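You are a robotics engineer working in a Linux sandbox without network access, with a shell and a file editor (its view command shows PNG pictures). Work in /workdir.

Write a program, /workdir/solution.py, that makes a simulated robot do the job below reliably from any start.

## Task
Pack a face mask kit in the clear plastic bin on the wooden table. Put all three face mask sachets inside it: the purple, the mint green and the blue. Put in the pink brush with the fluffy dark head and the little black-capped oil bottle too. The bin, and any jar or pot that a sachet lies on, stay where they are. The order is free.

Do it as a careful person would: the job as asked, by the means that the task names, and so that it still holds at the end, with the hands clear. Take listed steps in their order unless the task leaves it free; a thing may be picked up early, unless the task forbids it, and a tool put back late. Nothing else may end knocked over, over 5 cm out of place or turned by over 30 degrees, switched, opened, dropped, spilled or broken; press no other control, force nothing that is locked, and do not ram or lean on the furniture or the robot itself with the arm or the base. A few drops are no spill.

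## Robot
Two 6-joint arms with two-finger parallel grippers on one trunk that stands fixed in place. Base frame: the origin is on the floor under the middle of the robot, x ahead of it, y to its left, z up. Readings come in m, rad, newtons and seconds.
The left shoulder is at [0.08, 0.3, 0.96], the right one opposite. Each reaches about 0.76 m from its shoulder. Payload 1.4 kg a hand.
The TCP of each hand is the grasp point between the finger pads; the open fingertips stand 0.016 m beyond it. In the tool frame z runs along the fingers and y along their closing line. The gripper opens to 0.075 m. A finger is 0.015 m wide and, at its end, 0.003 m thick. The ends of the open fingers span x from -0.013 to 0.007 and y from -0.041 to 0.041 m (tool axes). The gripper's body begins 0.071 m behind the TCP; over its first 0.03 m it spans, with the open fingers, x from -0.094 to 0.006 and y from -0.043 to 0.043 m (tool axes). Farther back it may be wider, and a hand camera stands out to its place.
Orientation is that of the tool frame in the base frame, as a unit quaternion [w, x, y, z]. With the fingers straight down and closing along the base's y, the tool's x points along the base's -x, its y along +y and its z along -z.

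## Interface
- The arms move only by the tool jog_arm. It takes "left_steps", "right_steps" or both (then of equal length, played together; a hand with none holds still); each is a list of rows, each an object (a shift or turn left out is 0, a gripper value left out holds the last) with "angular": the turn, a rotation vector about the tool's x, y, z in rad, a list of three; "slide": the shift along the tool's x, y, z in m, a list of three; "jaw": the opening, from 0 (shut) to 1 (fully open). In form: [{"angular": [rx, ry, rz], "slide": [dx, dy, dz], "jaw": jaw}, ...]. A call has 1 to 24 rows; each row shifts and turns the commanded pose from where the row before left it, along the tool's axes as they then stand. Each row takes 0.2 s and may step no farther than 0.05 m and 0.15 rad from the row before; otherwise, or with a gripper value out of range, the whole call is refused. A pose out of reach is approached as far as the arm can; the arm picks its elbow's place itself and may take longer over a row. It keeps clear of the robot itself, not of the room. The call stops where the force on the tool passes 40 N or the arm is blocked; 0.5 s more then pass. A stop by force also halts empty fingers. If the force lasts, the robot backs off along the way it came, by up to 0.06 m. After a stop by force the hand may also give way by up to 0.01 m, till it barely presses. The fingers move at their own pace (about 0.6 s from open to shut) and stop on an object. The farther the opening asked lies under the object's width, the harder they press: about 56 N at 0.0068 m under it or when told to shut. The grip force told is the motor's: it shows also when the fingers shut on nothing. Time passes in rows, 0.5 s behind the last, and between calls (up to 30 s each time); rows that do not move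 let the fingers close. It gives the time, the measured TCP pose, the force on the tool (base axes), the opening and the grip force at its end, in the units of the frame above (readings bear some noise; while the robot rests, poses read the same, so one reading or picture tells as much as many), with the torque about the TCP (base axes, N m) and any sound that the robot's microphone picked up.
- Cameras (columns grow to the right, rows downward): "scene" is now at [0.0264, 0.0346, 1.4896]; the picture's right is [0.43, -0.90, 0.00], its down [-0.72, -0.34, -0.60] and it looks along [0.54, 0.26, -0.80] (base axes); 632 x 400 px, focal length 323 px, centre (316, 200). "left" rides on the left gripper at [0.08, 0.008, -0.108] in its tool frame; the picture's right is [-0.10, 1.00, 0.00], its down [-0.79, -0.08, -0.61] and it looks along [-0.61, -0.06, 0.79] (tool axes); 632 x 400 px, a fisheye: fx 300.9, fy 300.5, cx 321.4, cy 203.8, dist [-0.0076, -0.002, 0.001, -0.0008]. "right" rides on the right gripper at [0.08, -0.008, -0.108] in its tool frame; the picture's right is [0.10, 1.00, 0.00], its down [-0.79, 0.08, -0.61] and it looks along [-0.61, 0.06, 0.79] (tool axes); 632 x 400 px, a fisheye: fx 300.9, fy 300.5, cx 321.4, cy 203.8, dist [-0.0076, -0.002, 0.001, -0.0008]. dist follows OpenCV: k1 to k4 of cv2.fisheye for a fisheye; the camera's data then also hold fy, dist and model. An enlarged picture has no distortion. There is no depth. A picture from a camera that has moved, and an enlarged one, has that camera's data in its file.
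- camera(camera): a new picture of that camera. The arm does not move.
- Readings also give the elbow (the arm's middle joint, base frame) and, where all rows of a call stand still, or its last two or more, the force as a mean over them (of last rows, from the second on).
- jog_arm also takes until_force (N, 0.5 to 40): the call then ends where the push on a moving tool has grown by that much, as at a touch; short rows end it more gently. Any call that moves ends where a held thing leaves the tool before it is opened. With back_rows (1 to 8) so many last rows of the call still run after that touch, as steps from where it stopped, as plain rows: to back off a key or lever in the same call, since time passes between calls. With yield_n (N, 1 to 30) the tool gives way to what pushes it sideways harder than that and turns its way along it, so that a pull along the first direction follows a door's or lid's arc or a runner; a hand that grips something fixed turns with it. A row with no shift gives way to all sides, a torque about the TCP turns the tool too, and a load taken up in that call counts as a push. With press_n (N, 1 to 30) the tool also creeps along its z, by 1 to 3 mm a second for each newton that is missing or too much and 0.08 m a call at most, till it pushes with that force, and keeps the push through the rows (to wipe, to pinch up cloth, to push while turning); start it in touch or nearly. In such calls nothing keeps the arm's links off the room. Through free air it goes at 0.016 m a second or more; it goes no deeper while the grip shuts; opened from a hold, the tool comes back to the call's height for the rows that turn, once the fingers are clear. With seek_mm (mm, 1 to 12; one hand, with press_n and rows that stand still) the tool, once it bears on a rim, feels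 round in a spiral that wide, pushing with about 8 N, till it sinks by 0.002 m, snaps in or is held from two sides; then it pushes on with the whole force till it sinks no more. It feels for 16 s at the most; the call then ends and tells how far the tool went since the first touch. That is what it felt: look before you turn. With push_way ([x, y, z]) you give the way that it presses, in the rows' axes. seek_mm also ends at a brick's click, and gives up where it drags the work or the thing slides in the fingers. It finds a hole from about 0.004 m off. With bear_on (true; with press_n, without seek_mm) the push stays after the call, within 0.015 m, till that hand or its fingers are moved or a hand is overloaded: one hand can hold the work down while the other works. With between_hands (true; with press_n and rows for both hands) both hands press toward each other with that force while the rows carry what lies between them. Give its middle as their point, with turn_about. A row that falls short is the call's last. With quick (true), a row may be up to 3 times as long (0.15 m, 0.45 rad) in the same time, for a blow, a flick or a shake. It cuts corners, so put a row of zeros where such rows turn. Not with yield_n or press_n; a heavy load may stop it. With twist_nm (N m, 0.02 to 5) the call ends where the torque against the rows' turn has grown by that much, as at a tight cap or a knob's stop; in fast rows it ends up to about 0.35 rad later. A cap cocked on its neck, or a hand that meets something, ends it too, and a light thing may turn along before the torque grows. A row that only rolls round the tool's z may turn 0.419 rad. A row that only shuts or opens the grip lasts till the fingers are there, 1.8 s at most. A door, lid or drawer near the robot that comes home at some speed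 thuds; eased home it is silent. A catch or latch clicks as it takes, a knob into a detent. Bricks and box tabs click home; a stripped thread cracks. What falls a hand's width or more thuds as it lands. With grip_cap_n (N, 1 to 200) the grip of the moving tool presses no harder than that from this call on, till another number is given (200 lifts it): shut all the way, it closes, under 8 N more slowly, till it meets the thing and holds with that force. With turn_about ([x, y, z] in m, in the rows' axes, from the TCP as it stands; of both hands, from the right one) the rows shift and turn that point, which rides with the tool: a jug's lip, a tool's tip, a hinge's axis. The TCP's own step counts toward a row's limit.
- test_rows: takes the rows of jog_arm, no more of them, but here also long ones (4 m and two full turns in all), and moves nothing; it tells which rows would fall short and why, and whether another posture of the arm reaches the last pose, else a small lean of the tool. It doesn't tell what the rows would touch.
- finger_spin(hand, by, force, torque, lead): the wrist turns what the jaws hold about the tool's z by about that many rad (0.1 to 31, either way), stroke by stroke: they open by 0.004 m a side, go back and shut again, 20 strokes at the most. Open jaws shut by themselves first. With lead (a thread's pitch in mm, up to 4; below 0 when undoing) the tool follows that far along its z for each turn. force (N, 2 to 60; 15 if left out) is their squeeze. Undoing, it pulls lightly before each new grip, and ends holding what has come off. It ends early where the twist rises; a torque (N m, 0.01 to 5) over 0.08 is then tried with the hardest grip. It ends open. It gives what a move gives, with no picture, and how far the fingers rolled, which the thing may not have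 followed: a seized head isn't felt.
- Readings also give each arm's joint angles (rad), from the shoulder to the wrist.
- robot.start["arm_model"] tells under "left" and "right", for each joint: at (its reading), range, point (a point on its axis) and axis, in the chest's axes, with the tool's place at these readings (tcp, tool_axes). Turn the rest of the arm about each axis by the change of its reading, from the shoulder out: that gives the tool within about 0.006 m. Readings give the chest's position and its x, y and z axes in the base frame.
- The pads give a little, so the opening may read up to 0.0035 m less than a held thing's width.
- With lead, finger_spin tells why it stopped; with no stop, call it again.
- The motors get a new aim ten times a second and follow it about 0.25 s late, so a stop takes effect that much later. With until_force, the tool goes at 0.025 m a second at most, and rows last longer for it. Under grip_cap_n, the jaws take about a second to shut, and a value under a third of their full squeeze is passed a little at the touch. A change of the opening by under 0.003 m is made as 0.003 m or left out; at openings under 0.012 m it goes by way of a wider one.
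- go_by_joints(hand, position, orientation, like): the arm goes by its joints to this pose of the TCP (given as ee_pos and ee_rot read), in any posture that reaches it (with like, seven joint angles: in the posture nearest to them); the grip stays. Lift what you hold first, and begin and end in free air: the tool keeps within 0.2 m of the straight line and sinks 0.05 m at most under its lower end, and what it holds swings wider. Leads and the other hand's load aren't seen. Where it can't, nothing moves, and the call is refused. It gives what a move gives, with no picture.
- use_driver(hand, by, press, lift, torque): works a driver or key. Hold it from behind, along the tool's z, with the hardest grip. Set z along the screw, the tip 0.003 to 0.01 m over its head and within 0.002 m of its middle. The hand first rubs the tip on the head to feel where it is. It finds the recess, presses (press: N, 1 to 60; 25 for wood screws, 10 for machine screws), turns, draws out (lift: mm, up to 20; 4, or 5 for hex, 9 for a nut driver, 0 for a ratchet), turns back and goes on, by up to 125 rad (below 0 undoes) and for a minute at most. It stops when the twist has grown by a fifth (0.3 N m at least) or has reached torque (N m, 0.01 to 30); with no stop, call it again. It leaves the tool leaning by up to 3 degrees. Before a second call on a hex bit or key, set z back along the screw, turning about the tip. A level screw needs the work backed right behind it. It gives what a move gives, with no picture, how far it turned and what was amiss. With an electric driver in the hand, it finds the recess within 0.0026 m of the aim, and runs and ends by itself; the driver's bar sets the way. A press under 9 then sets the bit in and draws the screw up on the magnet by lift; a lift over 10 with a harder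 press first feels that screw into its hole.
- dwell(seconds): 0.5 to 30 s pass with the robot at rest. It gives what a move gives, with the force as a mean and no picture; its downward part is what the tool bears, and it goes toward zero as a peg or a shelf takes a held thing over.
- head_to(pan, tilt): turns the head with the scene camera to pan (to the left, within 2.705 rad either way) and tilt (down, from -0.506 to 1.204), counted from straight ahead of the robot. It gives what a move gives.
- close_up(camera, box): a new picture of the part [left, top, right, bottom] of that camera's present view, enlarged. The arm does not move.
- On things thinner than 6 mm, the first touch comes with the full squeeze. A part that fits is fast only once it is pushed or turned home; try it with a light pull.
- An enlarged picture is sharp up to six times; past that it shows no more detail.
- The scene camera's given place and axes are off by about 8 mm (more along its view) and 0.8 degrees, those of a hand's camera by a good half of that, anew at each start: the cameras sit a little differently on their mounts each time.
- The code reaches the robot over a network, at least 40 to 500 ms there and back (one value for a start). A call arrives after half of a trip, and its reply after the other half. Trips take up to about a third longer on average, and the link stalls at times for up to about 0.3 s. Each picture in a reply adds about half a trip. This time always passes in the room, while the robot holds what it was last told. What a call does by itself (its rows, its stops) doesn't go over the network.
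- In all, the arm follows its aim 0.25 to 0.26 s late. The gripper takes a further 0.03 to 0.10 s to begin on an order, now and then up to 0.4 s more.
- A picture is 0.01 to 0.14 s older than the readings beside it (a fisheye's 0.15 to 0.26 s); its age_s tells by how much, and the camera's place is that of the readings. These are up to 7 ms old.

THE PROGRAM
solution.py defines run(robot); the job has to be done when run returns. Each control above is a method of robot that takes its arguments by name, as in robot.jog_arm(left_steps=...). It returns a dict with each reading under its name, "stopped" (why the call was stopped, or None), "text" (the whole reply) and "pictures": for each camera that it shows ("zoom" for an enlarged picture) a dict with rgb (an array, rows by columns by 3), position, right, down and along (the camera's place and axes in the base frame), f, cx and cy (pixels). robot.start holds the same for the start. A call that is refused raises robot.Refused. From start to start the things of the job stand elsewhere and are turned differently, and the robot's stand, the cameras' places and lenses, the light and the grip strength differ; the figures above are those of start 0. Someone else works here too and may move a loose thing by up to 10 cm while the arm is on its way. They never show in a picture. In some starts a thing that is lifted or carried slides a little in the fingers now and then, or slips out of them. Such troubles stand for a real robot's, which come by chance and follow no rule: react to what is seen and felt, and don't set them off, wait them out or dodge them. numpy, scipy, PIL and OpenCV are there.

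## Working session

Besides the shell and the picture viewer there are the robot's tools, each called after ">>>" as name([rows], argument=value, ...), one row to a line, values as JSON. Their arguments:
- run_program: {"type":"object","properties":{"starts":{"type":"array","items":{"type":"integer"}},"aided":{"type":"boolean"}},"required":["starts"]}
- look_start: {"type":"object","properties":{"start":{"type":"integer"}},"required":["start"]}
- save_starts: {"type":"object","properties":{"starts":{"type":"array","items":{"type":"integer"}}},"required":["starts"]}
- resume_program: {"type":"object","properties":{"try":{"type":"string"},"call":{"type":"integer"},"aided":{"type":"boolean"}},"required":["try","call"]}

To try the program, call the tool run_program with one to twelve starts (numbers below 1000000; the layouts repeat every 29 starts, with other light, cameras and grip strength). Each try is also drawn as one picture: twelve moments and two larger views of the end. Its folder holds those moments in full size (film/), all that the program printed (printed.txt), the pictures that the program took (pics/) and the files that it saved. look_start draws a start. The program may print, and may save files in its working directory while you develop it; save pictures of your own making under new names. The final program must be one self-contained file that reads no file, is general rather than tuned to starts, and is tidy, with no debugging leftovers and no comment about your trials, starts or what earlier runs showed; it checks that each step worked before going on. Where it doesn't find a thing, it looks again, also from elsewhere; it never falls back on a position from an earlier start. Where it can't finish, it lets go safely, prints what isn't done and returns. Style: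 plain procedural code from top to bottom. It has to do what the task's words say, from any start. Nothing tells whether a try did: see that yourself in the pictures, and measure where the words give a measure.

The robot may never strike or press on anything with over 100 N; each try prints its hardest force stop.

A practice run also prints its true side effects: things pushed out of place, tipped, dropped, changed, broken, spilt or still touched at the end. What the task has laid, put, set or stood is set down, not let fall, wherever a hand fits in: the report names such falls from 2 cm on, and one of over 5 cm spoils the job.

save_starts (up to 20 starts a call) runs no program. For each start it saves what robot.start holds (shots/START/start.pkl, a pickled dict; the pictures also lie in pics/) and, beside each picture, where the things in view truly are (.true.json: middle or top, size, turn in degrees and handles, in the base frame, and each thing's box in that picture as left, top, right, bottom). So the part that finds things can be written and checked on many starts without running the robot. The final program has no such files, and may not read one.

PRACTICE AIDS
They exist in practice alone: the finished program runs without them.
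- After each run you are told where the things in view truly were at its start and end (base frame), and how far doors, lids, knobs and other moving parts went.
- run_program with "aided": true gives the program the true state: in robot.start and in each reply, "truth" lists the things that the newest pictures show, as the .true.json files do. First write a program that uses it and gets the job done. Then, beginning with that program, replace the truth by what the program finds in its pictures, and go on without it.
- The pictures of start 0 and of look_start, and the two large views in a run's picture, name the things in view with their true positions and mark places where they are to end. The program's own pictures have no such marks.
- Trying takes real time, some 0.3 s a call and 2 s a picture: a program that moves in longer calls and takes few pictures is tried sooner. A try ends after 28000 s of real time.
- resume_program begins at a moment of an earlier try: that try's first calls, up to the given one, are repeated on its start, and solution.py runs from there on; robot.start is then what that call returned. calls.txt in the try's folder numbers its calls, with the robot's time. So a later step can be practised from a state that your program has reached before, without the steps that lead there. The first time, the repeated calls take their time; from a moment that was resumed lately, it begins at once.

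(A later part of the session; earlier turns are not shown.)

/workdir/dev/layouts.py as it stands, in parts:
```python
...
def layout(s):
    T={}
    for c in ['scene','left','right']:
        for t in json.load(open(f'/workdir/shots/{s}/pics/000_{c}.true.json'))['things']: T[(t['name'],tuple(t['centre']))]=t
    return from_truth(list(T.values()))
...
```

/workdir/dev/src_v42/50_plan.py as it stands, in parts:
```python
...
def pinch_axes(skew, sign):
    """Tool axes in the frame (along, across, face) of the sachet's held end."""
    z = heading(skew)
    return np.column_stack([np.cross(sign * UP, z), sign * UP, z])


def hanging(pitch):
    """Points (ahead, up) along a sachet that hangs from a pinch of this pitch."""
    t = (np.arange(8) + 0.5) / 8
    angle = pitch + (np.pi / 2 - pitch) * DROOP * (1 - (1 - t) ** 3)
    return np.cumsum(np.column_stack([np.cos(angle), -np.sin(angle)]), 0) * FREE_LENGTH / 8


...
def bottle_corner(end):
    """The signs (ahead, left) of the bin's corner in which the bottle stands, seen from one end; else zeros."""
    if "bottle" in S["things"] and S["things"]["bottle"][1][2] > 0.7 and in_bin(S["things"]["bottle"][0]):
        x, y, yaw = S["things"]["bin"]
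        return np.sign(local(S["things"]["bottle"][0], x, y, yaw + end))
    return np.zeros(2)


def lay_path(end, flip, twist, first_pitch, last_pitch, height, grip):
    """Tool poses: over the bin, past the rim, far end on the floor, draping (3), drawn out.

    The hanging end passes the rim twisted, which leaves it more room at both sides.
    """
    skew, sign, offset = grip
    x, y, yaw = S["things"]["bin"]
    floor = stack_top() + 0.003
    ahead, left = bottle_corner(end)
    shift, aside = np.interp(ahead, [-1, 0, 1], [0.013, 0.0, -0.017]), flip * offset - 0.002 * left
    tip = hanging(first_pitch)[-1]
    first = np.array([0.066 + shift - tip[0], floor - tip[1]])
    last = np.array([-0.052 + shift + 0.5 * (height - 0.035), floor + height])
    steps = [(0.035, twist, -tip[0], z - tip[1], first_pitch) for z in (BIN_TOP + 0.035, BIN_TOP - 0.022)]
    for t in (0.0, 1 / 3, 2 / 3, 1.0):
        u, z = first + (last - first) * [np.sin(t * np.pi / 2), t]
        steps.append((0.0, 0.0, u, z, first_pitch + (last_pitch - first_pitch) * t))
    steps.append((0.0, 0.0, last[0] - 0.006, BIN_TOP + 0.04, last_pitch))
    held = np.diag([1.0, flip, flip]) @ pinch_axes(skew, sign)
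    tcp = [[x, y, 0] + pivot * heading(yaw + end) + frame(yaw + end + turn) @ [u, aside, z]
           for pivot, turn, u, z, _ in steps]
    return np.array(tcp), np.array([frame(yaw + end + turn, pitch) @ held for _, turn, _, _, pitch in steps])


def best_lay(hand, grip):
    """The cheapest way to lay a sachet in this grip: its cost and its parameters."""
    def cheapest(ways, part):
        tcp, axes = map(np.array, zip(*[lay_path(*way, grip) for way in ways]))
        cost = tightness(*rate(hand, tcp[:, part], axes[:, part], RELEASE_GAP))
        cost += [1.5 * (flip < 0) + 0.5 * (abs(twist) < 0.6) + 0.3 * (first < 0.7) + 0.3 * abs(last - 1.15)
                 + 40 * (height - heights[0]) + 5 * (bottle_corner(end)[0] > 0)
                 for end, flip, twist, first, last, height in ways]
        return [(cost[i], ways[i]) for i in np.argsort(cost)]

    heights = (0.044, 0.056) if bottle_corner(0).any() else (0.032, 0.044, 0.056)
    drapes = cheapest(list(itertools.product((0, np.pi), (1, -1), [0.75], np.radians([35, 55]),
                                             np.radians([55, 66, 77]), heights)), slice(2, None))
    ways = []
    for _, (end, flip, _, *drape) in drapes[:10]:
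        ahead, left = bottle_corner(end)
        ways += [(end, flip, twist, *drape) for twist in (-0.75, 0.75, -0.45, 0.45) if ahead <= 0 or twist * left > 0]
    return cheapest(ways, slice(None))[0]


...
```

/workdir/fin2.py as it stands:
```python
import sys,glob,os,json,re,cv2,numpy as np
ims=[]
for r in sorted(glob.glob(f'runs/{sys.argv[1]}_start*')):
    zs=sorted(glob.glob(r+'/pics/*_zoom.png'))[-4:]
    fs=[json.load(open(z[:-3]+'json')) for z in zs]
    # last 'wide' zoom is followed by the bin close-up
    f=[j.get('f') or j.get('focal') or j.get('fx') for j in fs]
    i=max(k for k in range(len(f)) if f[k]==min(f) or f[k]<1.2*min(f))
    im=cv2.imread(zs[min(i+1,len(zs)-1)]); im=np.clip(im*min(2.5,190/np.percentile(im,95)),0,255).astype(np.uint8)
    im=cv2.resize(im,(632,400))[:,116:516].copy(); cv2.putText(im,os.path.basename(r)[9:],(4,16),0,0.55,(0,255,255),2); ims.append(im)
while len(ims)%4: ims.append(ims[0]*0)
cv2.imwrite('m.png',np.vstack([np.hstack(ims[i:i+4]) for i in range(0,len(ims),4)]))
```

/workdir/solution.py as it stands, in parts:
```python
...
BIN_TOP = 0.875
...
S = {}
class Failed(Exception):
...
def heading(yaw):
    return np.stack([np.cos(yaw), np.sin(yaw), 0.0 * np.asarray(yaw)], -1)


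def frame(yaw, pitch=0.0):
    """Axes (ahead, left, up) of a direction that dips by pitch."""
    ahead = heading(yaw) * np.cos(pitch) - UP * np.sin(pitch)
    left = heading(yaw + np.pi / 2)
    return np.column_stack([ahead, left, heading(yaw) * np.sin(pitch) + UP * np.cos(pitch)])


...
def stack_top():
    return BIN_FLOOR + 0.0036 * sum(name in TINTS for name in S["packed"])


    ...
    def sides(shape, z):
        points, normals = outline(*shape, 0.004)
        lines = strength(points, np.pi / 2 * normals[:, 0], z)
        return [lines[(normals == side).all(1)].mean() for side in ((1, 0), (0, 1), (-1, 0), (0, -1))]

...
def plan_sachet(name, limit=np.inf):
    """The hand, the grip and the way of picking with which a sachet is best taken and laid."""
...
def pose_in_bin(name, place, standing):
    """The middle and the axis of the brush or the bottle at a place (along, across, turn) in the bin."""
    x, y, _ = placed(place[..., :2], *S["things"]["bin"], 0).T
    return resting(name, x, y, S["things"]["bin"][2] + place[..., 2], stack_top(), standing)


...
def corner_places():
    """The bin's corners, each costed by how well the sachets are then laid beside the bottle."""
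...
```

View /workdir/m.png

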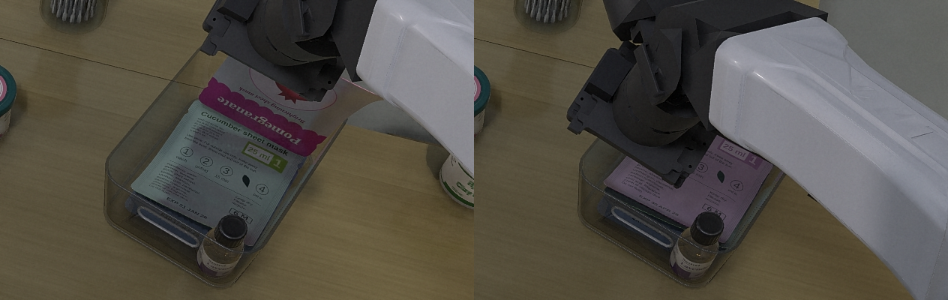

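```bash
cd /workdir && python3 - <<'E'
p='src/50_plan.py'; s=open(p).read()
old=s[s.index("def lay_path("):s.index("def best_lay(")]
new='''def lay_path(end, flip, twist, first_pitch, last_pitch, height, grip):
    """Tool poses: over the bin, past the rim, far end on the floor, draping (3), drawn out.

    The hanging end passes the rim twisted, which leaves it more room at both sides. It then keeps off the
    wall beside its trailing corner, as a corner that is held back there folds under.
    """
    skew, sign, offset = grip
    x, y, yaw = S["things"]["bin"]
    floor = stack_top() + 0.003
    ahead, left = bottle_corner(end)
    shift, aside = np.interp(ahead, [-1, 0, 1], [0.013, 0.0, -0.017]), flip * offset - 0.002 * left
    shy = 0.011 * np.sign(twist)
    tip = hanging(first_pitch)[-1]
    first = np.array([0.066 + shift - tip[0], floor - tip[1]])
    last = np.array([-0.052 + shift + 0.5 * (height - 0.035), floor + height])
    steps = [(0.035, twist, [-tip[0], aside - shy / 3, z - tip[1]], first_pitch)
             for z in (BIN_TOP + 0.035, BIN_TOP - 0.022)]
    for t in (0.0, 1 / 3, 2 / 3, 1.0):
        u, z = first + (last - first) * [np.sin(t * np.pi / 2), t]
        steps.append((0.0, 0.0, [u, aside - shy * (1 - t) ** 2, z], first_pitch + (last_pitch - first_pitch) * t))
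    steps.append((0.0, 0.0, [last[0] - 0.006, aside, BIN_TOP + 0.04], last_pitch))
    held = np.diag([1.0, flip, flip]) @ pinch_axes(skew, sign)
    tcp = [[x, y, 0] + pivot * heading(yaw + end) + frame(yaw + end + turn) @ place for pivot, turn, place, _ in steps]
    return np.array(tcp), np.array([frame(yaw + end + turn, pitch) @ held for _, turn, _, pitch in steps])


'''
open(p,'w').write(s.replace(old,new))
E
./build.sh final; awk 'length>120' solution.py; grep -l "layout(" t*.py | tail -5; ls shots | tr '\n' ' '; nproc
```

```text
1589 solution.py
t32.py
t33.py
t48.py
t8.py
t8b.py
0 1 10 11 12 13 14 15 16 17 18 19 2 20 21 22 23 24 25 26 27 28 29 3 30 31 4 5 6 7 8 9 2
```

```bash
cd /workdir && cat > t73.py <<'E'
import sys,importlib.util,numpy as np
sys.path.insert(0,'dev'); from layouts import layout
sp=importlib.util.spec_from_file_location('sol',sys.argv[1]); M=importlib.util.module_from_spec(sp); sp.loader.exec_module(M); S=M.S
for s in range(29):
    try: th=layout(s)
    except Exception as e: print(s,'n/a',e); continue
    if 'bin' not in th or 'bottle' not in th: print(s,'n/a'); continue
    S.update(things=th,packed=set(),arm_fix={h:np.zeros(15) for h in M.SIDE})
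    out=[]
    for n in ('blue','bottle','mint','purple'):
        if n=='bottle':
            pl=min(M.corner_places(),key=lambda p:p[1]); th['bottle']=M.pose_in_bin('bottle',pl[0],True)
        else:
            c,h,g,p=M.plan_sachet(n); out.append(f'{c:5.2f}{(h or "-")[0]}'); th.pop(n)
        S['packed'].add(n)
    print(s,*out,flush=True)
E
(OMP_NUM_THREADS=1 timeout 550 python3 t73.py dev/solution_v42.py > a.txt &  OMP_NUM_THREADS=1 timeout 550 python3 t73.py solution.py > b.txt; wait); paste a.txt b.txt
```

```text
0  0.79l  0.06l  0.66l	0  0.79l  0.06l  0.66l
1  1.72l  0.63l  2.12l	1  1.72l  0.63l  2.12l
2  0.68r  0.48l  0.15r	2  0.68r  0.48l  0.15r
3  1.03l  0.48l  0.46l	3  1.03l  0.48l  0.46l
4  2.03l  1.22l  0.43r	4  2.03l  1.22l  0.43r
5  0.97l  0.14l  0.06l	5  0.97l  0.14l  0.06l
6  1.15l  0.06l  0.54r	6  1.15l  0.06l  0.54r
```

>>> run_program(starts=[9531,9514,9512,9516,9519,9521,9523,9525,9528,9534,9537,9539])

```text
start 9531: the program ran to its end; ended at 501 s after 229 calls; force stops 0; side effects: none; picture: runs/052_start9531/film.png
truly, at the start (base frame, m): face mask sachet middle [0.66, -0.281, 0.855], turned -90.0 degrees; clear organiser bin middle [0.576, -0.05, 0.837], turned -109.0 degrees; face mask sachet middle [0.76, 0.129, 0.897], turned -90.0 degrees; face mask sachet middle [0.58, 0.179, 0.855], turned -90.0 degrees; makeup brush middle [0.438, 0.226, 0.816], turned -175.0 degrees; oil dropper bottle middle [0.47, -0.251, 0.84], turned -90.0 degrees; lid middle [0.47, -0.251, 0.874], turned -90.0 degrees; lid middle [0.58, 0.179, 0.848], turned -90.0 degrees; face cream jar middle [0.58, 0.179, 0.825], turned -90.0 degrees; lid middle [0.66, -0.281, 0.848], turned -90.0 degrees; clay mask jar middle [0.66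, -0.281, 0.825], turned -90.0 degrees; cotton bud pot middle [0.76, 0.129, 0.847], turned -90.0 degrees
truly, at the end (base frame, m): face mask sachet middle [0.587, -0.053, 0.817]; clear organiser bin middle [0.576, -0.05, 0.837], turned -109.0 degrees; face mask sachet middle [0.586, -0.054, 0.812]; face mask sachet middle [0.584, -0.053, 0.806]; makeup brush middle [0.581, -0.023, 0.834], turned 169.0 degrees; oil dropper bottle middle [0.485, -0.066, 0.844], turned -79.0 degrees; lid middle [0.657, -0.281, 0.848], turned -89.0 degrees; clay mask jar middle [0.657, -0.281, 0.825], turned -89.0 degrees
brush: the brush is not seen where it was
The kit is packed.

start 9514: the program ran to its end; ended at 390 s after 204 calls; force stops 0; side effects: none; picture: runs/052_start9514/film.png
truly, at the start (base frame, m): face mask sachet middle [0.56, -0.234, 0.855], turned -90.0 degrees; clear organiser bin middle [0.395, -0.036, 0.837], turned -94.0 degrees; face mask sachet middle [0.66, 0.176, 0.897], turned -90.0 degrees; face mask sachet middle [0.48, 0.226, 0.855], turned -90.0 degrees; makeup brush middle [0.358, 0.131, 0.816], turned -178.0 degrees; oil dropper bottle middle [0.37, -0.204, 0.84], turned -90.0 degrees; lid middle [0.37, -0.204, 0.874], turned -90.0 degrees; lid middle [0.48, 0.226, 0.848], turned -90.0 degrees; face cream jar middle [0.48, 0.226, 0.825], turned -90.0 degrees; lid middle [0.56, -0.234, 0.848], turned -90.0 degrees; clay mask jar middle [0.56, -0.234, 0.825], turned -90.0 degrees; cotton bud pot middle [0.66, 0.176, 0.847], turned -90.0 degrees
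truly, at the end (base frame, m): face mask sachet middle [0.405, -0.038, 0.817]; clear organiser bin middle [0.395, -0.036, 0.837], turned -94.0 degrees; face mask sachet middle [0.405, -0.037, 0.812]; face mask sachet middle [0.404, -0.038, 0.806]; makeup brush middle [0.414, -0.03, 0.826], turned 139.0 degrees; oil dropper bottle middle [0.312, -0.075, 0.845], turned -66.0 degrees; lid middle [0.559, -0.234, 0.848], turned -90.0 degrees; clay mask jar middle [0.559, -0.234, 0.825], turned -90.0 degrees; lid middle [0.305, -0.075, 0.878], turned -66.0 degrees
The kit is packed.

start 9512: the program ran to its end; ended at 410 s after 200 calls; force stops 0; side effects: none; picture: runs/052_start9512/film.png
truly, at the start (base frame, m): face mask sachet middle [0.61, -0.019, 0.855], turned -90.0 degrees; clear organiser bin middle [0.47, 0.169, 0.837], turned -68.0 degrees; face mask sachet middle [0.71, 0.391, 0.897], turned -90.0 degrees; face mask sachet middle [0.53, 0.441, 0.855], turned -90.0 degrees; makeup brush middle [0.394, 0.561, 0.816], turned 80.0 degrees; oil dropper bottle middle [0.42, 0.011, 0.84], turned -90.0 degrees; face cream jar middle [0.53, 0.441, 0.825], turned -90.0 degrees; lid middle [0.42, 0.011, 0.874], turned -90.0 degrees; cotton bud pot middle [0.71, 0.391, 0.847], turned -90.0 degrees; clay mask jar middle [0.61, -0.019, 0.825], turned -90.0 degrees
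truly, at the end (base frame, m): face mask sachet middle [0.48, 0.174, 0.816]; clear organiser bin middle [0.47, 0.169, 0.837], turned -68.0 degrees; face mask sachet middle [0.48, 0.174, 0.812]; face mask sachet middle [0.479, 0.172, 0.806]; makeup brush middle [0.466, 0.168, 0.839], turned 41.0 degrees; oil dropper bottle middle [0.379, 0.179, 0.844], turned -98.0 degrees
truly, parts that move: dial turns from 0 (shut) to 355 (open) degrees: 0 at the start, 0 to 0 on the way, 0 at the end
The kit is packed.

start 9516: the program ran to its end; ended at 411 s after 214 calls; force stops 0; side effects: none; picture: runs/052_start9516/film.png
truly, at the start (base frame, m): face mask sachet middle [0.562, -0.18, 0.855], turned -90.0 degrees; clear organiser bin middle [0.538, 0.021, 0.837], turned 167.0 degrees; face mask sachet middle [0.662, 0.23, 0.897], turned -90.0 degrees; face mask sachet middle [0.482, 0.28, 0.855], turned -90.0 degrees; makeup brush middle [0.389, 0.259, 0.816], turned 77.0 degrees; oil dropper bottle middle [0.372, -0.15, 0.84], turned -90.0 degrees; lid middle [0.482, 0.28, 0.848], turned -90.0 degrees; face cream jar middle [0.482, 0.28, 0.825], turned -90.0 degrees; lid middle [0.372, -0.15, 0.874], turned -90.0 degrees; lid middle [0.562, -0.18, 0.848], turned -90.0 degrees; clay mask jar middle [0.562, -0.18, 0.825], turned -90.0 degrees; cotton bud pot middle [0.662, 0.23, 0.848], turned -90.0 degrees
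truly, at the end (base frame, m): face mask sachet middle [0.541, 0.031, 0.816]; clear organiser bin middle [0.538, 0.021, 0.837], turned 167.0 degrees; face mask sachet middle [0.54, 0.031, 0.812]; face mask sachet middle [0.534, 0.013, 0.806]; makeup brush middle [0.54, 0.043, 0.821], turned -144.0 degrees; oil dropper bottle middle [0.567, -0.067, 0.847], turned -31.0 degrees; lid middle [0.563, -0.18, 0.848], turned -90.0 degrees; clay mask jar middle [0.563, -0.18, 0.825], turned -90.0 degrees
The kit is packed.

start 9519: the program ran to its end; ended at 455 s after 208 calls; force stops 0; side effects: none; picture: runs/052_start9519/film.png
truly, at the start (base frame, m): face mask sachet middle [0.56, -0.033, 0.855], turned -90.0 degrees; clear organiser bin middle [0.385, 0.154, 0.837], turned -75.0 degrees; face mask sachet middle [0.66, 0.377, 0.897], turned -90.0 degrees; face mask sachet middle [0.48, 0.427, 0.855], turned -90.0 degrees; makeup brush middle [0.362, 0.464, 0.816], turned -85.0 degrees; oil dropper bottle middle [0.37, -0.003, 0.84], turned -90.0 degrees; cotton bud pot middle [0.66, 0.377, 0.847], turned -90.0 degrees; lid middle [0.37, -0.003, 0.874], turned -90.0 degrees; clay mask jar middle [0.56, -0.033, 0.825], turned -90.0 degrees
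truly, at the end (base frame, m): face mask sachet middle [0.396, 0.157, 0.816]; clear organiser bin middle [0.385, 0.154, 0.837], turned -75.0 degrees; face mask sachet middle [0.396, 0.157, 0.812]; face mask sachet middle [0.395, 0.156, 0.806]; makeup brush middle [0.386, 0.152, 0.837], turned 46.0 degrees; oil dropper bottle middle [0.295, 0.174, 0.844], turned -30.0 degrees; lid middle [0.477, 0.427, 0.848], turned -90.0 degrees; face cream jar middle [0.477, 0.427, 0.825], turned -90.0 degrees
The kit is packed.

start 9521: the program ran to its end; ended at 432 s after 226 calls; force stops 0; side effects: none; picture: runs/052_start9521/film.png
truly, at the start (base frame, m): face mask sachet middle [0.61, 0.008, 0.855], turned -90.0 degrees; clear organiser bin middle [0.596, 0.214, 0.837], turned -115.0 degrees; face mask sachet middle [0.71, 0.418, 0.897], turned -90.0 degrees; face mask sachet middle [0.53, 0.468, 0.855], turned -90.0 degrees; makeup brush middle [0.432, 0.463, 0.816], turned 91.0 degrees; oil dropper bottle middle [0.42, 0.038, 0.84], turned -90.0 degrees; face cream jar middle [0.53, 0.468, 0.825], turned -90.0 degrees; lid middle [0.42, 0.038, 0.874], turned -90.0 degrees; cotton bud pot middle [0.71, 0.418, 0.847], turned -90.0 degrees; clay mask jar middle [0.61, 0.008, 0.825], turned -90.0 degrees
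truly, at the end (base frame, m): face mask sachet middle [0.597, 0.194, 0.826]; clear organiser bin middle [0.596, 0.214, 0.837], turned -115.0 degrees; face mask sachet middle [0.597, 0.193, 0.826]; face mask sachet middle [0.597, 0.193, 0.826]; makeup brush middle [0.592, 0.207, 0.821], turned -31.0 degrees; oil dropper bottle middle [0.543, 0.286, 0.843], turned -118.0 degrees
The kit is packed.

start 9523: the program ran to its end; ended at 431 s after 205 calls; force stops 0; side effects: none; picture: runs/052_start9523/film.png
truly, at the start (base frame, m): face mask sachet middle [0.66, -0.018, 0.855], turned -90.0 degrees; clear organiser bin middle [0.469, 0.212, 0.837], turned 176.0 degrees; face mask sachet middle [0.76, 0.392, 0.897], turned -90.0 degrees; face mask sachet middle [0.58, 0.442, 0.855], turned -90.0 degrees; makeup brush middle [0.478, 0.461, 0.816], turned -68.0 degrees; oil dropper bottle middle [0.47, 0.012, 0.84], turned -90.0 degrees; lid middle [0.58, 0.442, 0.848], turned -90.0 degrees; face cream jar middle [0.58, 0.442, 0.825], turned -90.0 degrees; lid middle [0.47, 0.012, 0.874], turned -90.0 degrees; clay mask jar middle [0.66, -0.018, 0.825], turned -90.0 degrees
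truly, at the end (base frame, m): face mask sachet middle [0.468, 0.202, 0.817]; clear organiser bin middle [0.469, 0.212, 0.837], turned 176.0 degrees; face mask sachet middle [0.466, 0.203, 0.813]; face mask sachet middle [0.47, 0.222, 0.806]; makeup brush middle [0.476, 0.208, 0.836], turned -126.0 degrees; oil dropper bottle middle [0.435, 0.296, 0.847], turned -35.0 degrees
truly, parts that move: dial turns from 0 (shut) to 355 (open) degrees: 0 at the start, 0 to 0 on the way, 0 at the end
The kit is packed.

start 9525: the program ran to its end; ended at 473 s after 218 calls; force stops 0; side effects: none; picture: runs/052_start9525/film.png
truly, at the start (base frame, m): face mask sachet middle [0.61, -0.019, 0.855], turned -90.0 degrees; clear organiser bin middle [0.599, 0.183, 0.837], turned -21.0 degrees; face mask sachet middle [0.71, 0.391, 0.897], turned -90.0 degrees; face mask sachet middle [0.53, 0.441, 0.855], turned -90.0 degrees; makeup brush middle [0.402, 0.369, 0.816], turned -50.0 degrees; oil dropper bottle middle [0.42, 0.011, 0.84], turned -90.0 degrees; face cream jar middle [0.53, 0.441, 0.825], turned -90.0 degrees; lid middle [0.42, 0.011, 0.874], turned -90.0 degrees; cotton bud pot middle [0.71, 0.391, 0.847], turned -90.0 degrees; clay mask jar middle [0.61, -0.019, 0.825], turned -90.0 degrees
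truly, at the end (base frame, m): face mask sachet middle [0.603, 0.194, 0.817]; clear organiser bin middle [0.599, 0.183, 0.837], turned -21.0 degrees; face mask sachet middle [0.603, 0.193, 0.813]; face mask sachet middle [0.596, 0.174, 0.806]; makeup brush middle [0.651, 0.17, 0.827], turned 72.0 degrees; oil dropper bottle middle [0.534, 0.121, 0.847], turned -49.0 degrees; dial middle [0.0, -0.62, 0.868], turned to 0.0 degrees (shut 0.0, open 355.0); kitchen timer middle [0.0, -0.62, 0.837], turned -170.0 degrees
truly, parts that move: dial turns from 0 (shut) to 355 (open) degrees: 0 at the start, 0 to 0 on the way, 0 at the end
The kit is packed.

start 9528: the program ran to its end; ended at 448 s after 209 calls; force stops 0; side effects: none; picture: runs/052_start9528/film.png
truly, at the start (base frame, m): face mask sachet middle [0.61, -0.102, 0.855], turned -90.0 degrees; clear organiser bin middle [0.389, 0.075, 0.837], turned -178.0 degrees; face mask sachet middle [0.71, 0.308, 0.897], turned -90.0 degrees; face mask sachet middle [0.53, 0.358, 0.855], turned -90.0 degrees; makeup brush middle [0.363, 0.333, 0.816], turned -82.0 degrees; oil dropper bottle middle [0.42, -0.072, 0.84], turned -90.0 degrees; face cream jar middle [0.53, 0.358, 0.825], turned -90.0 degrees; lid middle [0.42, -0.072, 0.874], turned -90.0 degrees; lid middle [0.61, -0.102, 0.848], turned -90.0 degrees; clay mask jar middle [0.61, -0.102, 0.825], turned -90.0 degrees; cotton bud pot middle [0.71, 0.308, 0.847], turned -90.0 degrees
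truly, at the end (base frame, m): face mask sachet middle [0.389, 0.086, 0.816]; clear organiser bin middle [0.389, 0.075, 0.837], turned -178.0 degrees; face mask sachet middle [0.388, 0.085, 0.812]; face mask sachet middle [0.389, 0.066, 0.806]; makeup brush middle [0.399, 0.09, 0.829], turned -54.0 degrees; oil dropper bottle middle [0.35, -0.008, 0.847], turned -84.0 degrees
The kit is packed.

start 9534: the program ran to its end; ended at 395 s after 204 calls; force stops 0; side effects: none; picture: runs/052_start9534/film.png
truly, at the start (base frame, m): face mask sachet middle [0.61, -0.014, 0.855], turned -90.0 degrees; clear organiser bin middle [0.53, 0.191, 0.837], turned -71.0 degrees; face mask sachet middle [0.71, 0.396, 0.897], turned -90.0 degrees; face mask sachet middle [0.53, 0.446, 0.855], turned -90.0 degrees; makeup brush middle [0.383, 0.541, 0.816], turned 20.0 degrees; oil dropper bottle middle [0.42, 0.016, 0.84], turned -90.0 degrees; face cream jar middle [0.53, 0.446, 0.825], turned -90.0 degrees; lid middle [0.42, 0.016, 0.874], turned -90.0 degrees; cotton bud pot middle [0.71, 0.396, 0.847], turned -90.0 degrees; clay mask jar middle [0.61, -0.014, 0.825], turned -90.0 degrees
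truly, at the end (base frame, m): face mask sachet middle [0.538, 0.195, 0.817]; clear organiser bin middle [0.53, 0.191, 0.837], turned -71.0 degrees; face mask sachet middle [0.537, 0.196, 0.813]; face mask sachet middle [0.53, 0.191, 0.806]; makeup brush middle [0.53, 0.188, 0.837], turned 49.0 degrees; oil dropper bottle middle [0.439, 0.207, 0.846], turned -101.0 degrees
truly, parts that move: dial turns from 0 (shut) to 355 (open) degrees: 0 at the start, 0 to 0 on the way, 0 at the end
The kit is packed.

start 9537: the program ran to its end; ended at 449 s after 212 calls; force stops 0; side effects: none; picture: runs/052_start9537/film.png
truly, at the start (base frame, m): face mask sachet middle [0.561, -0.23, 0.855], turned -90.0 degrees; clear organiser bin middle [0.554, -0.013, 0.837], turned 23.0 degrees; face mask sachet middle [0.661, 0.18, 0.897], turned -90.0 degrees; face mask sachet middle [0.481, 0.23, 0.855], turned -90.0 degrees; makeup brush middle [0.354, 0.232, 0.816], turned -85.0 degrees; oil dropper bottle middle [0.371, -0.2, 0.84], turned -90.0 degrees; lid middle [0.371, -0.2, 0.874], turned -90.0 degrees; lid middle [0.481, 0.23, 0.848], turned -90.0 degrees; face cream jar middle [0.481, 0.23, 0.825], turned -90.0 degrees; lid middle [0.561, -0.23, 0.848], turned -90.0 degrees; clay mask jar middle [0.561, -0.23, 0.825], turned -90.0 degrees; cotton bud pot middle [0.661, 0.18, 0.848], turned -90.0 degrees
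truly, at the end (base frame, m): face mask sachet middle [0.558, -0.024, 0.816]; clear organiser bin middle [0.554, -0.013, 0.837], turned 23.0 degrees; face mask sachet middle [0.558, -0.023, 0.812]; face mask sachet middle [0.557, -0.021, 0.806]; makeup brush middle [0.548, -0.016, 0.837], turned -45.0 degrees; oil dropper bottle middle [0.562, 0.079, 0.845], turned -83.0 degrees; lid middle [0.558, -0.229, 0.848], turned -89.0 degrees; clay mask jar middle [0.558, -0.229, 0.825], turned -89.0 degrees
The kit is packed.

start 9539: the program ran to its end; ended at 516 s after 219 calls; force stops 0; side effects: none; picture: runs/052_start9539/film.png
truly, at the start (base frame, m): face mask sachet middle [0.61, -0.041, 0.855], turned -90.0 degrees; clear organiser bin middle [0.589, 0.153, 0.837], turned 156.0 degrees; face mask sachet middle [0.71, 0.369, 0.897], turned -90.0 degrees; face mask sachet middle [0.53, 0.419, 0.855], turned -90.0 degrees; makeup brush middle [0.381, 0.484, 0.815], turned -155.0 degrees; oil dropper bottle middle [0.42, -0.011, 0.84], turned -90.0 degrees; face cream jar middle [0.53, 0.419, 0.825], turned -90.0 degrees; lid middle [0.42, -0.011, 0.874], turned -90.0 degrees; cotton bud pot middle [0.71, 0.369, 0.847], turned -90.0 degrees; clay mask jar middle [0.61, -0.041, 0.825], turned -90.0 degrees
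truly, at the end (base frame, m): face mask sachet middle [0.583, 0.154, 0.816]; clear organiser bin middle [0.589, 0.153, 0.837], turned 156.0 degrees; face mask sachet middle [0.594, 0.16, 0.812]; face mask sachet middle [0.585, 0.144, 0.806]; makeup brush middle [0.586, 0.154, 0.832], turned -142.0 degrees; oil dropper bottle middle [0.599, 0.061, 0.847], turned -54.0 degrees
The kit is packed.
```

```bash
cd /workdir && python3 fin2.py 052; cat runs/052_start9521/calls.txt | sed -n '95,226p' | awk '{printf "%s:%s:%s ", $1,$2,substr($4,1,3)}'; ls runs/052_start9521/pics | tr '\n' ' ' | cut -c1-2500
```

```text
95:185.4:jog 96:187.1:jog 97:189.6:jog 98:195.1:jog 99:196.8:jog 100:196.9:clo 101:197.1:clo 102:228.4:jog 103:233.1:jog 104:234.2:dwe 105:234.3:cam 106:236.4:jog 107:237.2:jog 108:239.4:jog 109:241.9:jog 110:244.7:jog 111:248.1:jog 112:248.9:jog 113:249.1:clo 114:251.4:jog 115:252.3:jog 116:253.1:jog 117:254.0:jog 118:255.2:jog 119:256.0:jog 120:256.9:jog 121:257.7:jog 122:258.6:jog 123:259.4:jog 124:260.2:jog 125:261.1:jog 126:261.9:jog 127:262.8:jog 128:263.6:jog 129:264.4:jog 130:265.8:jog 131:269.0:jog 132:273.2:jog 133:273.3:clo 134:273.5:clo 135:274.8:clo 136:277.8:jog 137:283.2:jog 138:284.4:dwe 139:284.5:cam 140:286.8:jog 141:288.9:jog 142:289.7:jog 143:290.7:jog 144:291.6:jog 145:295.3:jog 146:298.5:jog 147:302.2:jog 148:303.1:jog 149:304.0:jog 150:304.1:clo 151:306.2:jog 152:308.7:jog 153:311.3:jog 154:312.4:jog 155:314.6:jog 156:320.1:jog 157:321.8:jog 158:321.9:clo 159:322.1:clo 160:323.2:clo 161:325.7:jog 162:331.2:jog 163:332.0:jog 164:333.2:dwe 165:333.4:cam 166:335.7:jog 167:338.0:jog 168:338.8:jog 169:342.0:jog 170:345.3:jog 171:348.1:jog 172:349.0:jog 173:349.8:jog 174:350.6:jog 175:350.8:clo 176:352.5:dwe 177:353.6:jog 178:358.6:jog 179:358.8:clo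 180:359.0:clo 181:365.3:jog 182:366.1:jog 183:366.2:clo 184:368.4:jog 185:370.6:jog 186:373.2:jog 187:374.1:jog 188:375.5:jog 189:378.0:jog 190:383.5:jog 191:385.2:jog 192:385.4:clo 193:385.6:clo 194:386.7:clo 195:388.8:jog 196:391.7:jog 197:392.8:dwe 198:392.9:cam 199:395.6:jog 200:396.4:jog 201:397.6:jog 202:398.5:jog 203:400.7:jog 204:403.8:jog 205:407.3:jog 206:408.4:jog 207:408.5:clo 208:410.8:jog 209:411.7:jog 210:413.0:jog 211:413.8:jog 212:414.7:jog 213:415.5:jog 214:416.4:jog 215:417.2:jog 216:418.1:jog 217:418.9:jog 218:419.8:jog 219:420.6:jog 220:421.4:jog 221:422.9:jog 222:426.1:jog 223:430.4:jog 224:430.5:clo 225:430.8:clo 226:432.0:clo 000_left.json 000_left.png 000_right.json 000_right.png 000_scene.json 000_scene.png 007_scene.json 007_scene.png 008_zoom.json 008_zoom.png 009_zoom.json 009_zoom.png 010_zoom.json 010_zoom.png 012_scene.json 012_scene.png 013_zoom.json 013_zoom.png 014_zoom.json 014_zoom.png 015_zoom.json 015_zoom.png 017_scene.json 017_scene.png 018_zoom.json 018_zoom.png 019_zoom.json 019_zoom.png 020_zoom.json 020_zoom.png 022_scene.json 022_scene.png 023_zoom.json 023_zoom.png 024_zoom.json 024_zoom.png 029_left.json 029_left.png 033_left.json 033_left.png 037_left.json 037_left.png 041_left.json 041_left.png 046_left.json 046_left.png 050_left.json 050_left.png 054_left.json 054_left.png 058_left.json 058_left.png 063_right.json 063_right.png 067_right.json 067_right.png 071_right.json 071_right.png 074_right.json 074_right.png 079_right.json 079_right.png 083_right.json 083_right.png 087_right.json 087_right.png 090_right.json 090_right.png 093_zoom.json 093_zoom.png 094_zoom.json 094_zoom.png 099_left.json 099_left.png 112_zoom.json 112_zoom.png 122_zoom.json 122_zoom.png 123_zoom.json 123_zoom.png 128_left.json 128_left.png 137_zoom.json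 137_zoom.png 159_zoom.json 159_zoom.png 160_zoom.json 160_zoom.png 161_zoom.json 161_zoom.png 166_left.json 166_left.png 178_zoom.json 178_zoom.png 187_zoom.json 187_zoom.png 188_zoom.json 188_zoom.png 189_zoom.json 189_zoom.png 195_left.json 195_left.png 206_zoom.json 206_zoom.png 210_zoom.json 210_zoom.png 211_zoom.json 211_zoom.png 214_zoom.json 214_zoom.png 224_zoom.json 224_zoom.png 225_zoom.json 225_zoom.png 226_zoom.json 226_zoom.png 231_left.json 231_left.png 240_zoom.json 240_zoom.png 258_zoom.json 258_zoom.png 259_zoom.json 259_zoom.png 260_zoom.json 260_zoom.png 
```

View /workdir/m.png

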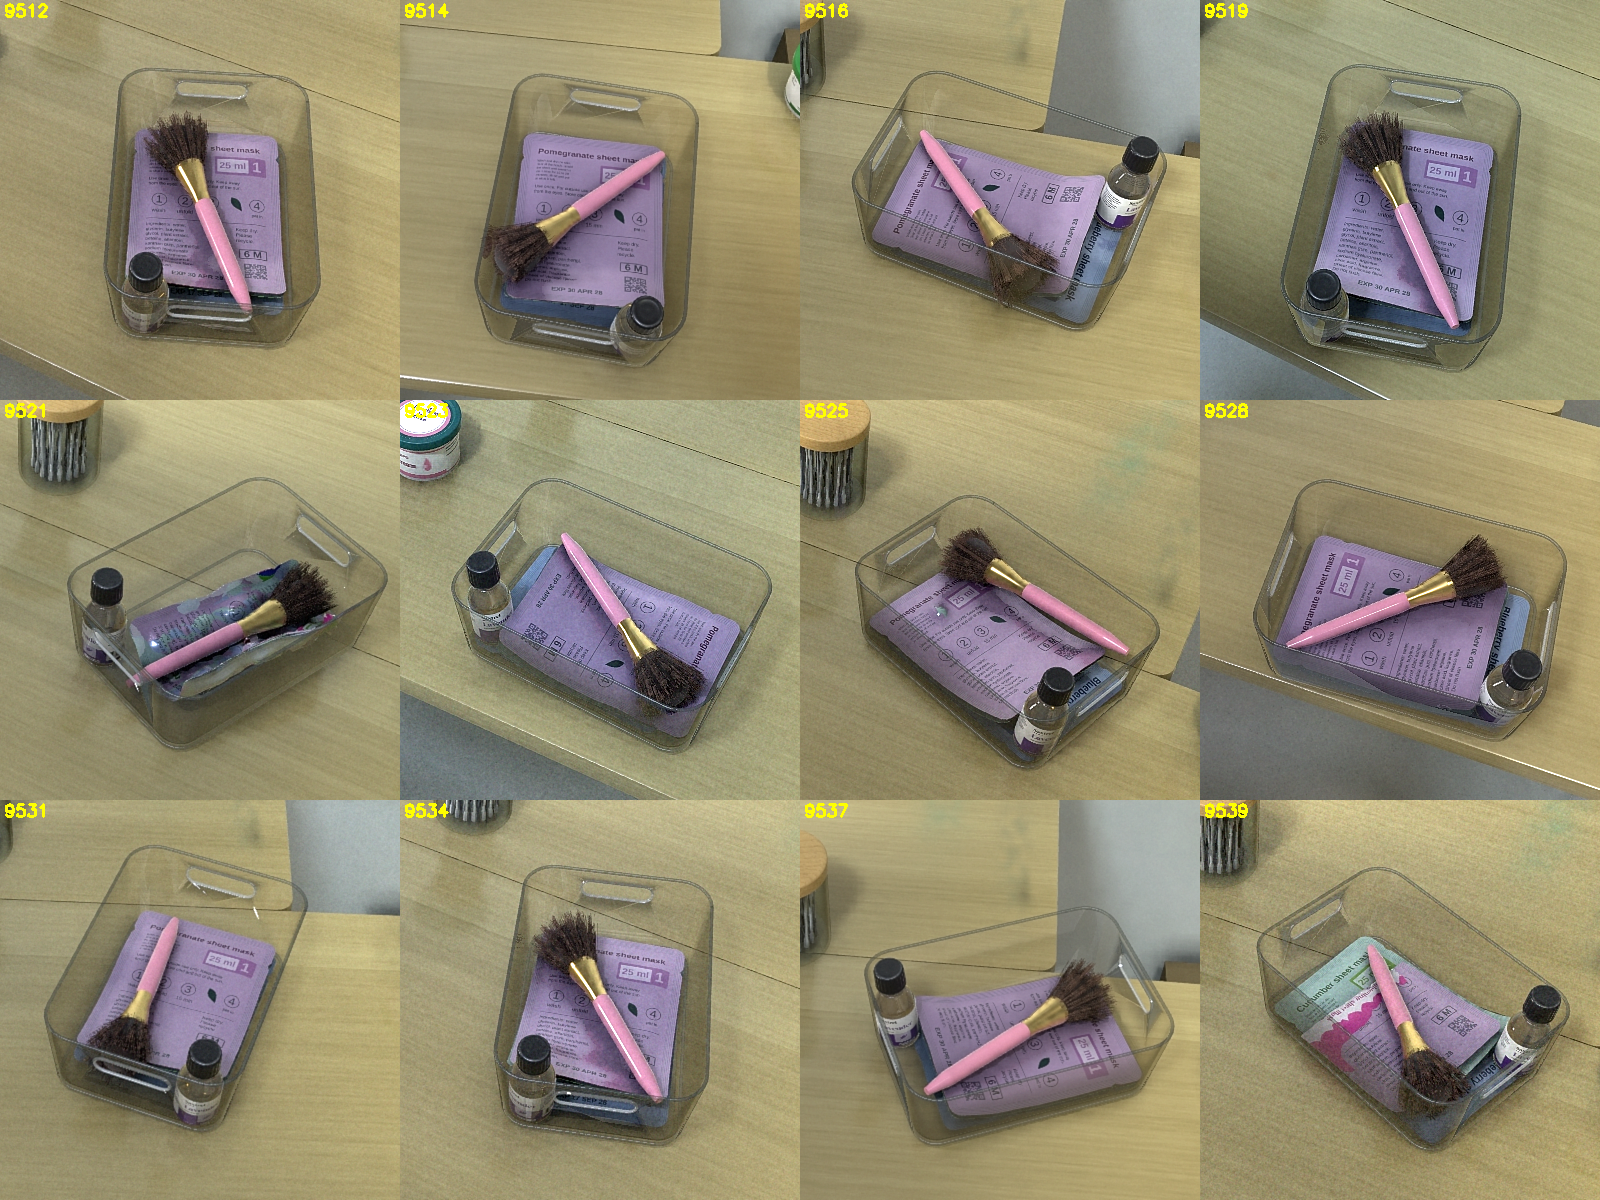

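```bash
cd /workdir && cat > seq.py <<'E'
import sys,cv2,numpy as np,glob
r=sys.argv[1]; ims=[]
for n in sys.argv[2:]:
    f=glob.glob(f'runs/{r}/pics/{int(n):03d}_*.png')[0]; im=cv2.resize(cv2.imread(f),(474,300)); cv2.putText(im,n,(4,20),0,0.7,(0,255,255),2); ims.append(im)
while len(ims)%3: ims.append(ims[0]*0)
cv2.imwrite('m.png',np.vstack([np.hstack(ims[i:i+3]) for i in range(0,len(ims),3)]))
E
python3 seq.py 052_start9521 123 160 178 188 206 211 214 225 240; cp m.png m1.png; ls runs/052_start9539/pics | grep png | tail -24 | tr '\n' ' '
```

```text
102_left.png 114_zoom.png 124_zoom.png 126_zoom.png 131_right.png 144_zoom.png 164_zoom.png 165_zoom.png 166_zoom.png 172_left.png 181_zoom.png 190_zoom.png 191_zoom.png 192_zoom.png 198_left.png 210_zoom.png 219_zoom.png 220_zoom.png 221_zoom.png 225_left.png 236_zoom.png 255_zoom.png 256_zoom.png 257_zoom.png 
```

View /workdir/m1.png

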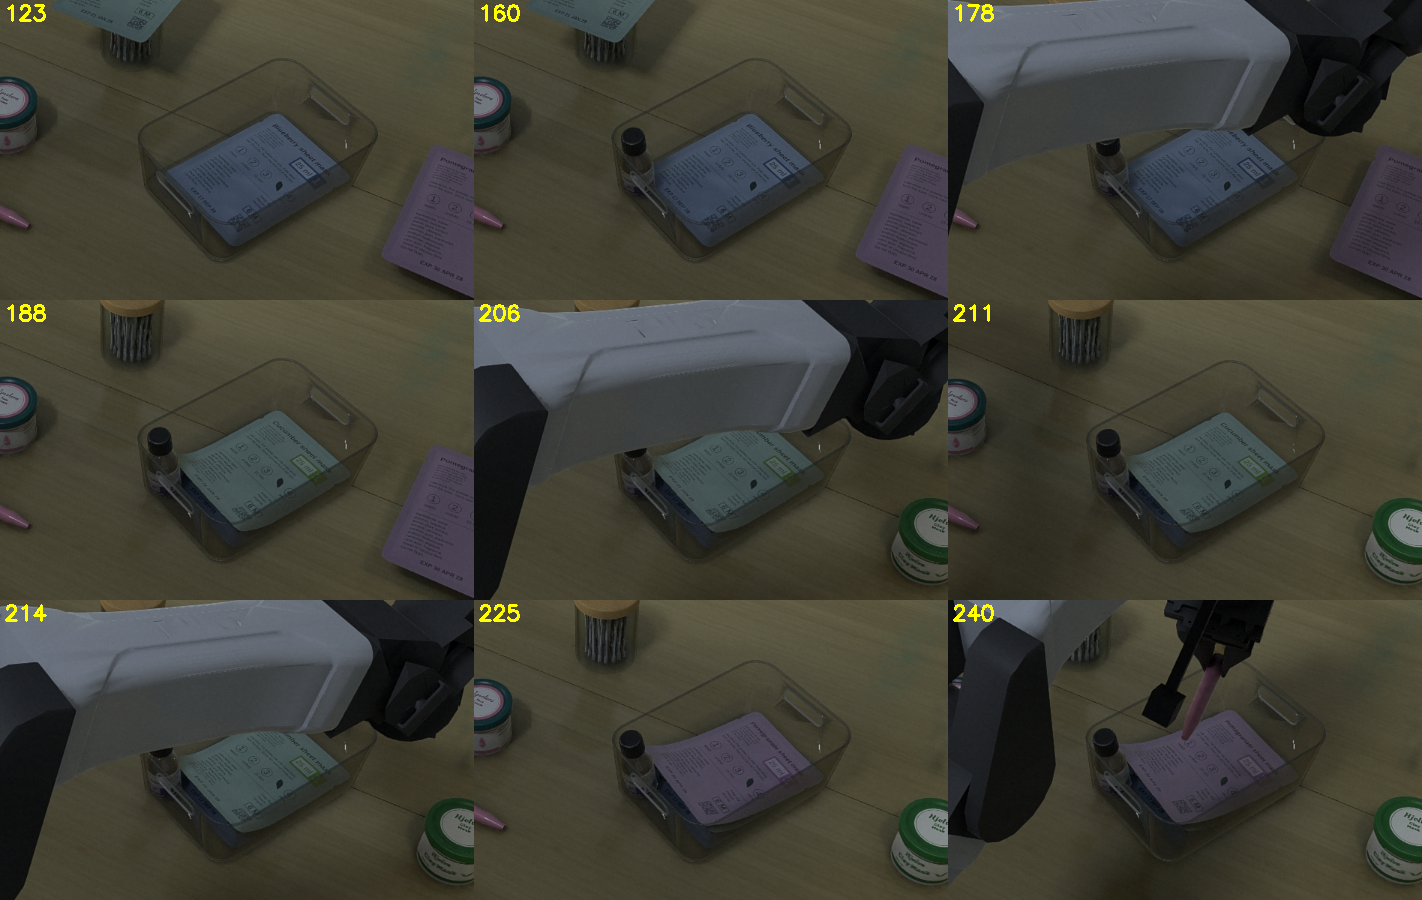

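```bash
cd /workdir && python3 seq.py 052_start9539 165 181 191 198 210 220 236 256 257; ls runs/052_start9521/film; cat runs/052_start9539/calls.txt | sed -n '150,226p' | awk '{printf "%s:%s:%s ", $1,$2,substr($4,1,3)}'
```

```text
00_0s.png
01_16s.png
02_33s.png
03_60s.png
04_79s.png
05_116s.png
06_144s.png
07_185s.png
08_242s.png
09_299s.png
10_349s.png
11_432s.png
150:368.5:jog 151:371.1:jog 152:374.6:jog 153:375.8:jog 154:377.2:jog 155:379.9:jog 156:385.2:jog 157:385.6:clo 158:386.4:clo 159:388.3:clo 160:400.2:jog 161:406.0:jog 162:407.6:jog 163:409.1:dwe 164:409.6:cam 165:412.3:jog 166:413.7:jog 167:416.1:jog 168:417.3:jog 169:421.6:jog 170:425.1:jog 171:428.7:jog 172:430.0:jog 173:431.3:jog 174:432.6:jog 175:433.0:clo 176:435.6:jog 177:438.2:jog 178:441.7:jog 179:443.0:jog 180:444.3:jog 181:447.1:jog 182:452.2:jog 183:452.6:clo 184:453.3:clo 185:455.2:clo 186:457.4:jog 187:460.4:jog 188:462.0:dwe 189:462.5:cam 190:465.8:jog 191:466.9:jog 192:468.2:jog 193:469.9:jog 194:471.1:jog 195:473.9:jog 196:477.1:jog 197:481.8:jog 198:483.1:jog 199:483.5:clo 200:486.4:jog 201:487.6:jog 202:488.8:jog 203:490.2:jog 204:491.8:jog 205:493.0:jog 206:494.3:jog 207:495.4:jog 208:496.7:jog 209:497.9:jog 210:499.1:jog 211:500.3:jog 212:501.5:jog 213:502.7:jog 214:504.1:jog 215:507.8:jog 216:512.5:jog 217:513.1:clo 218:513.9:clo 219:515.7:clo 
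```

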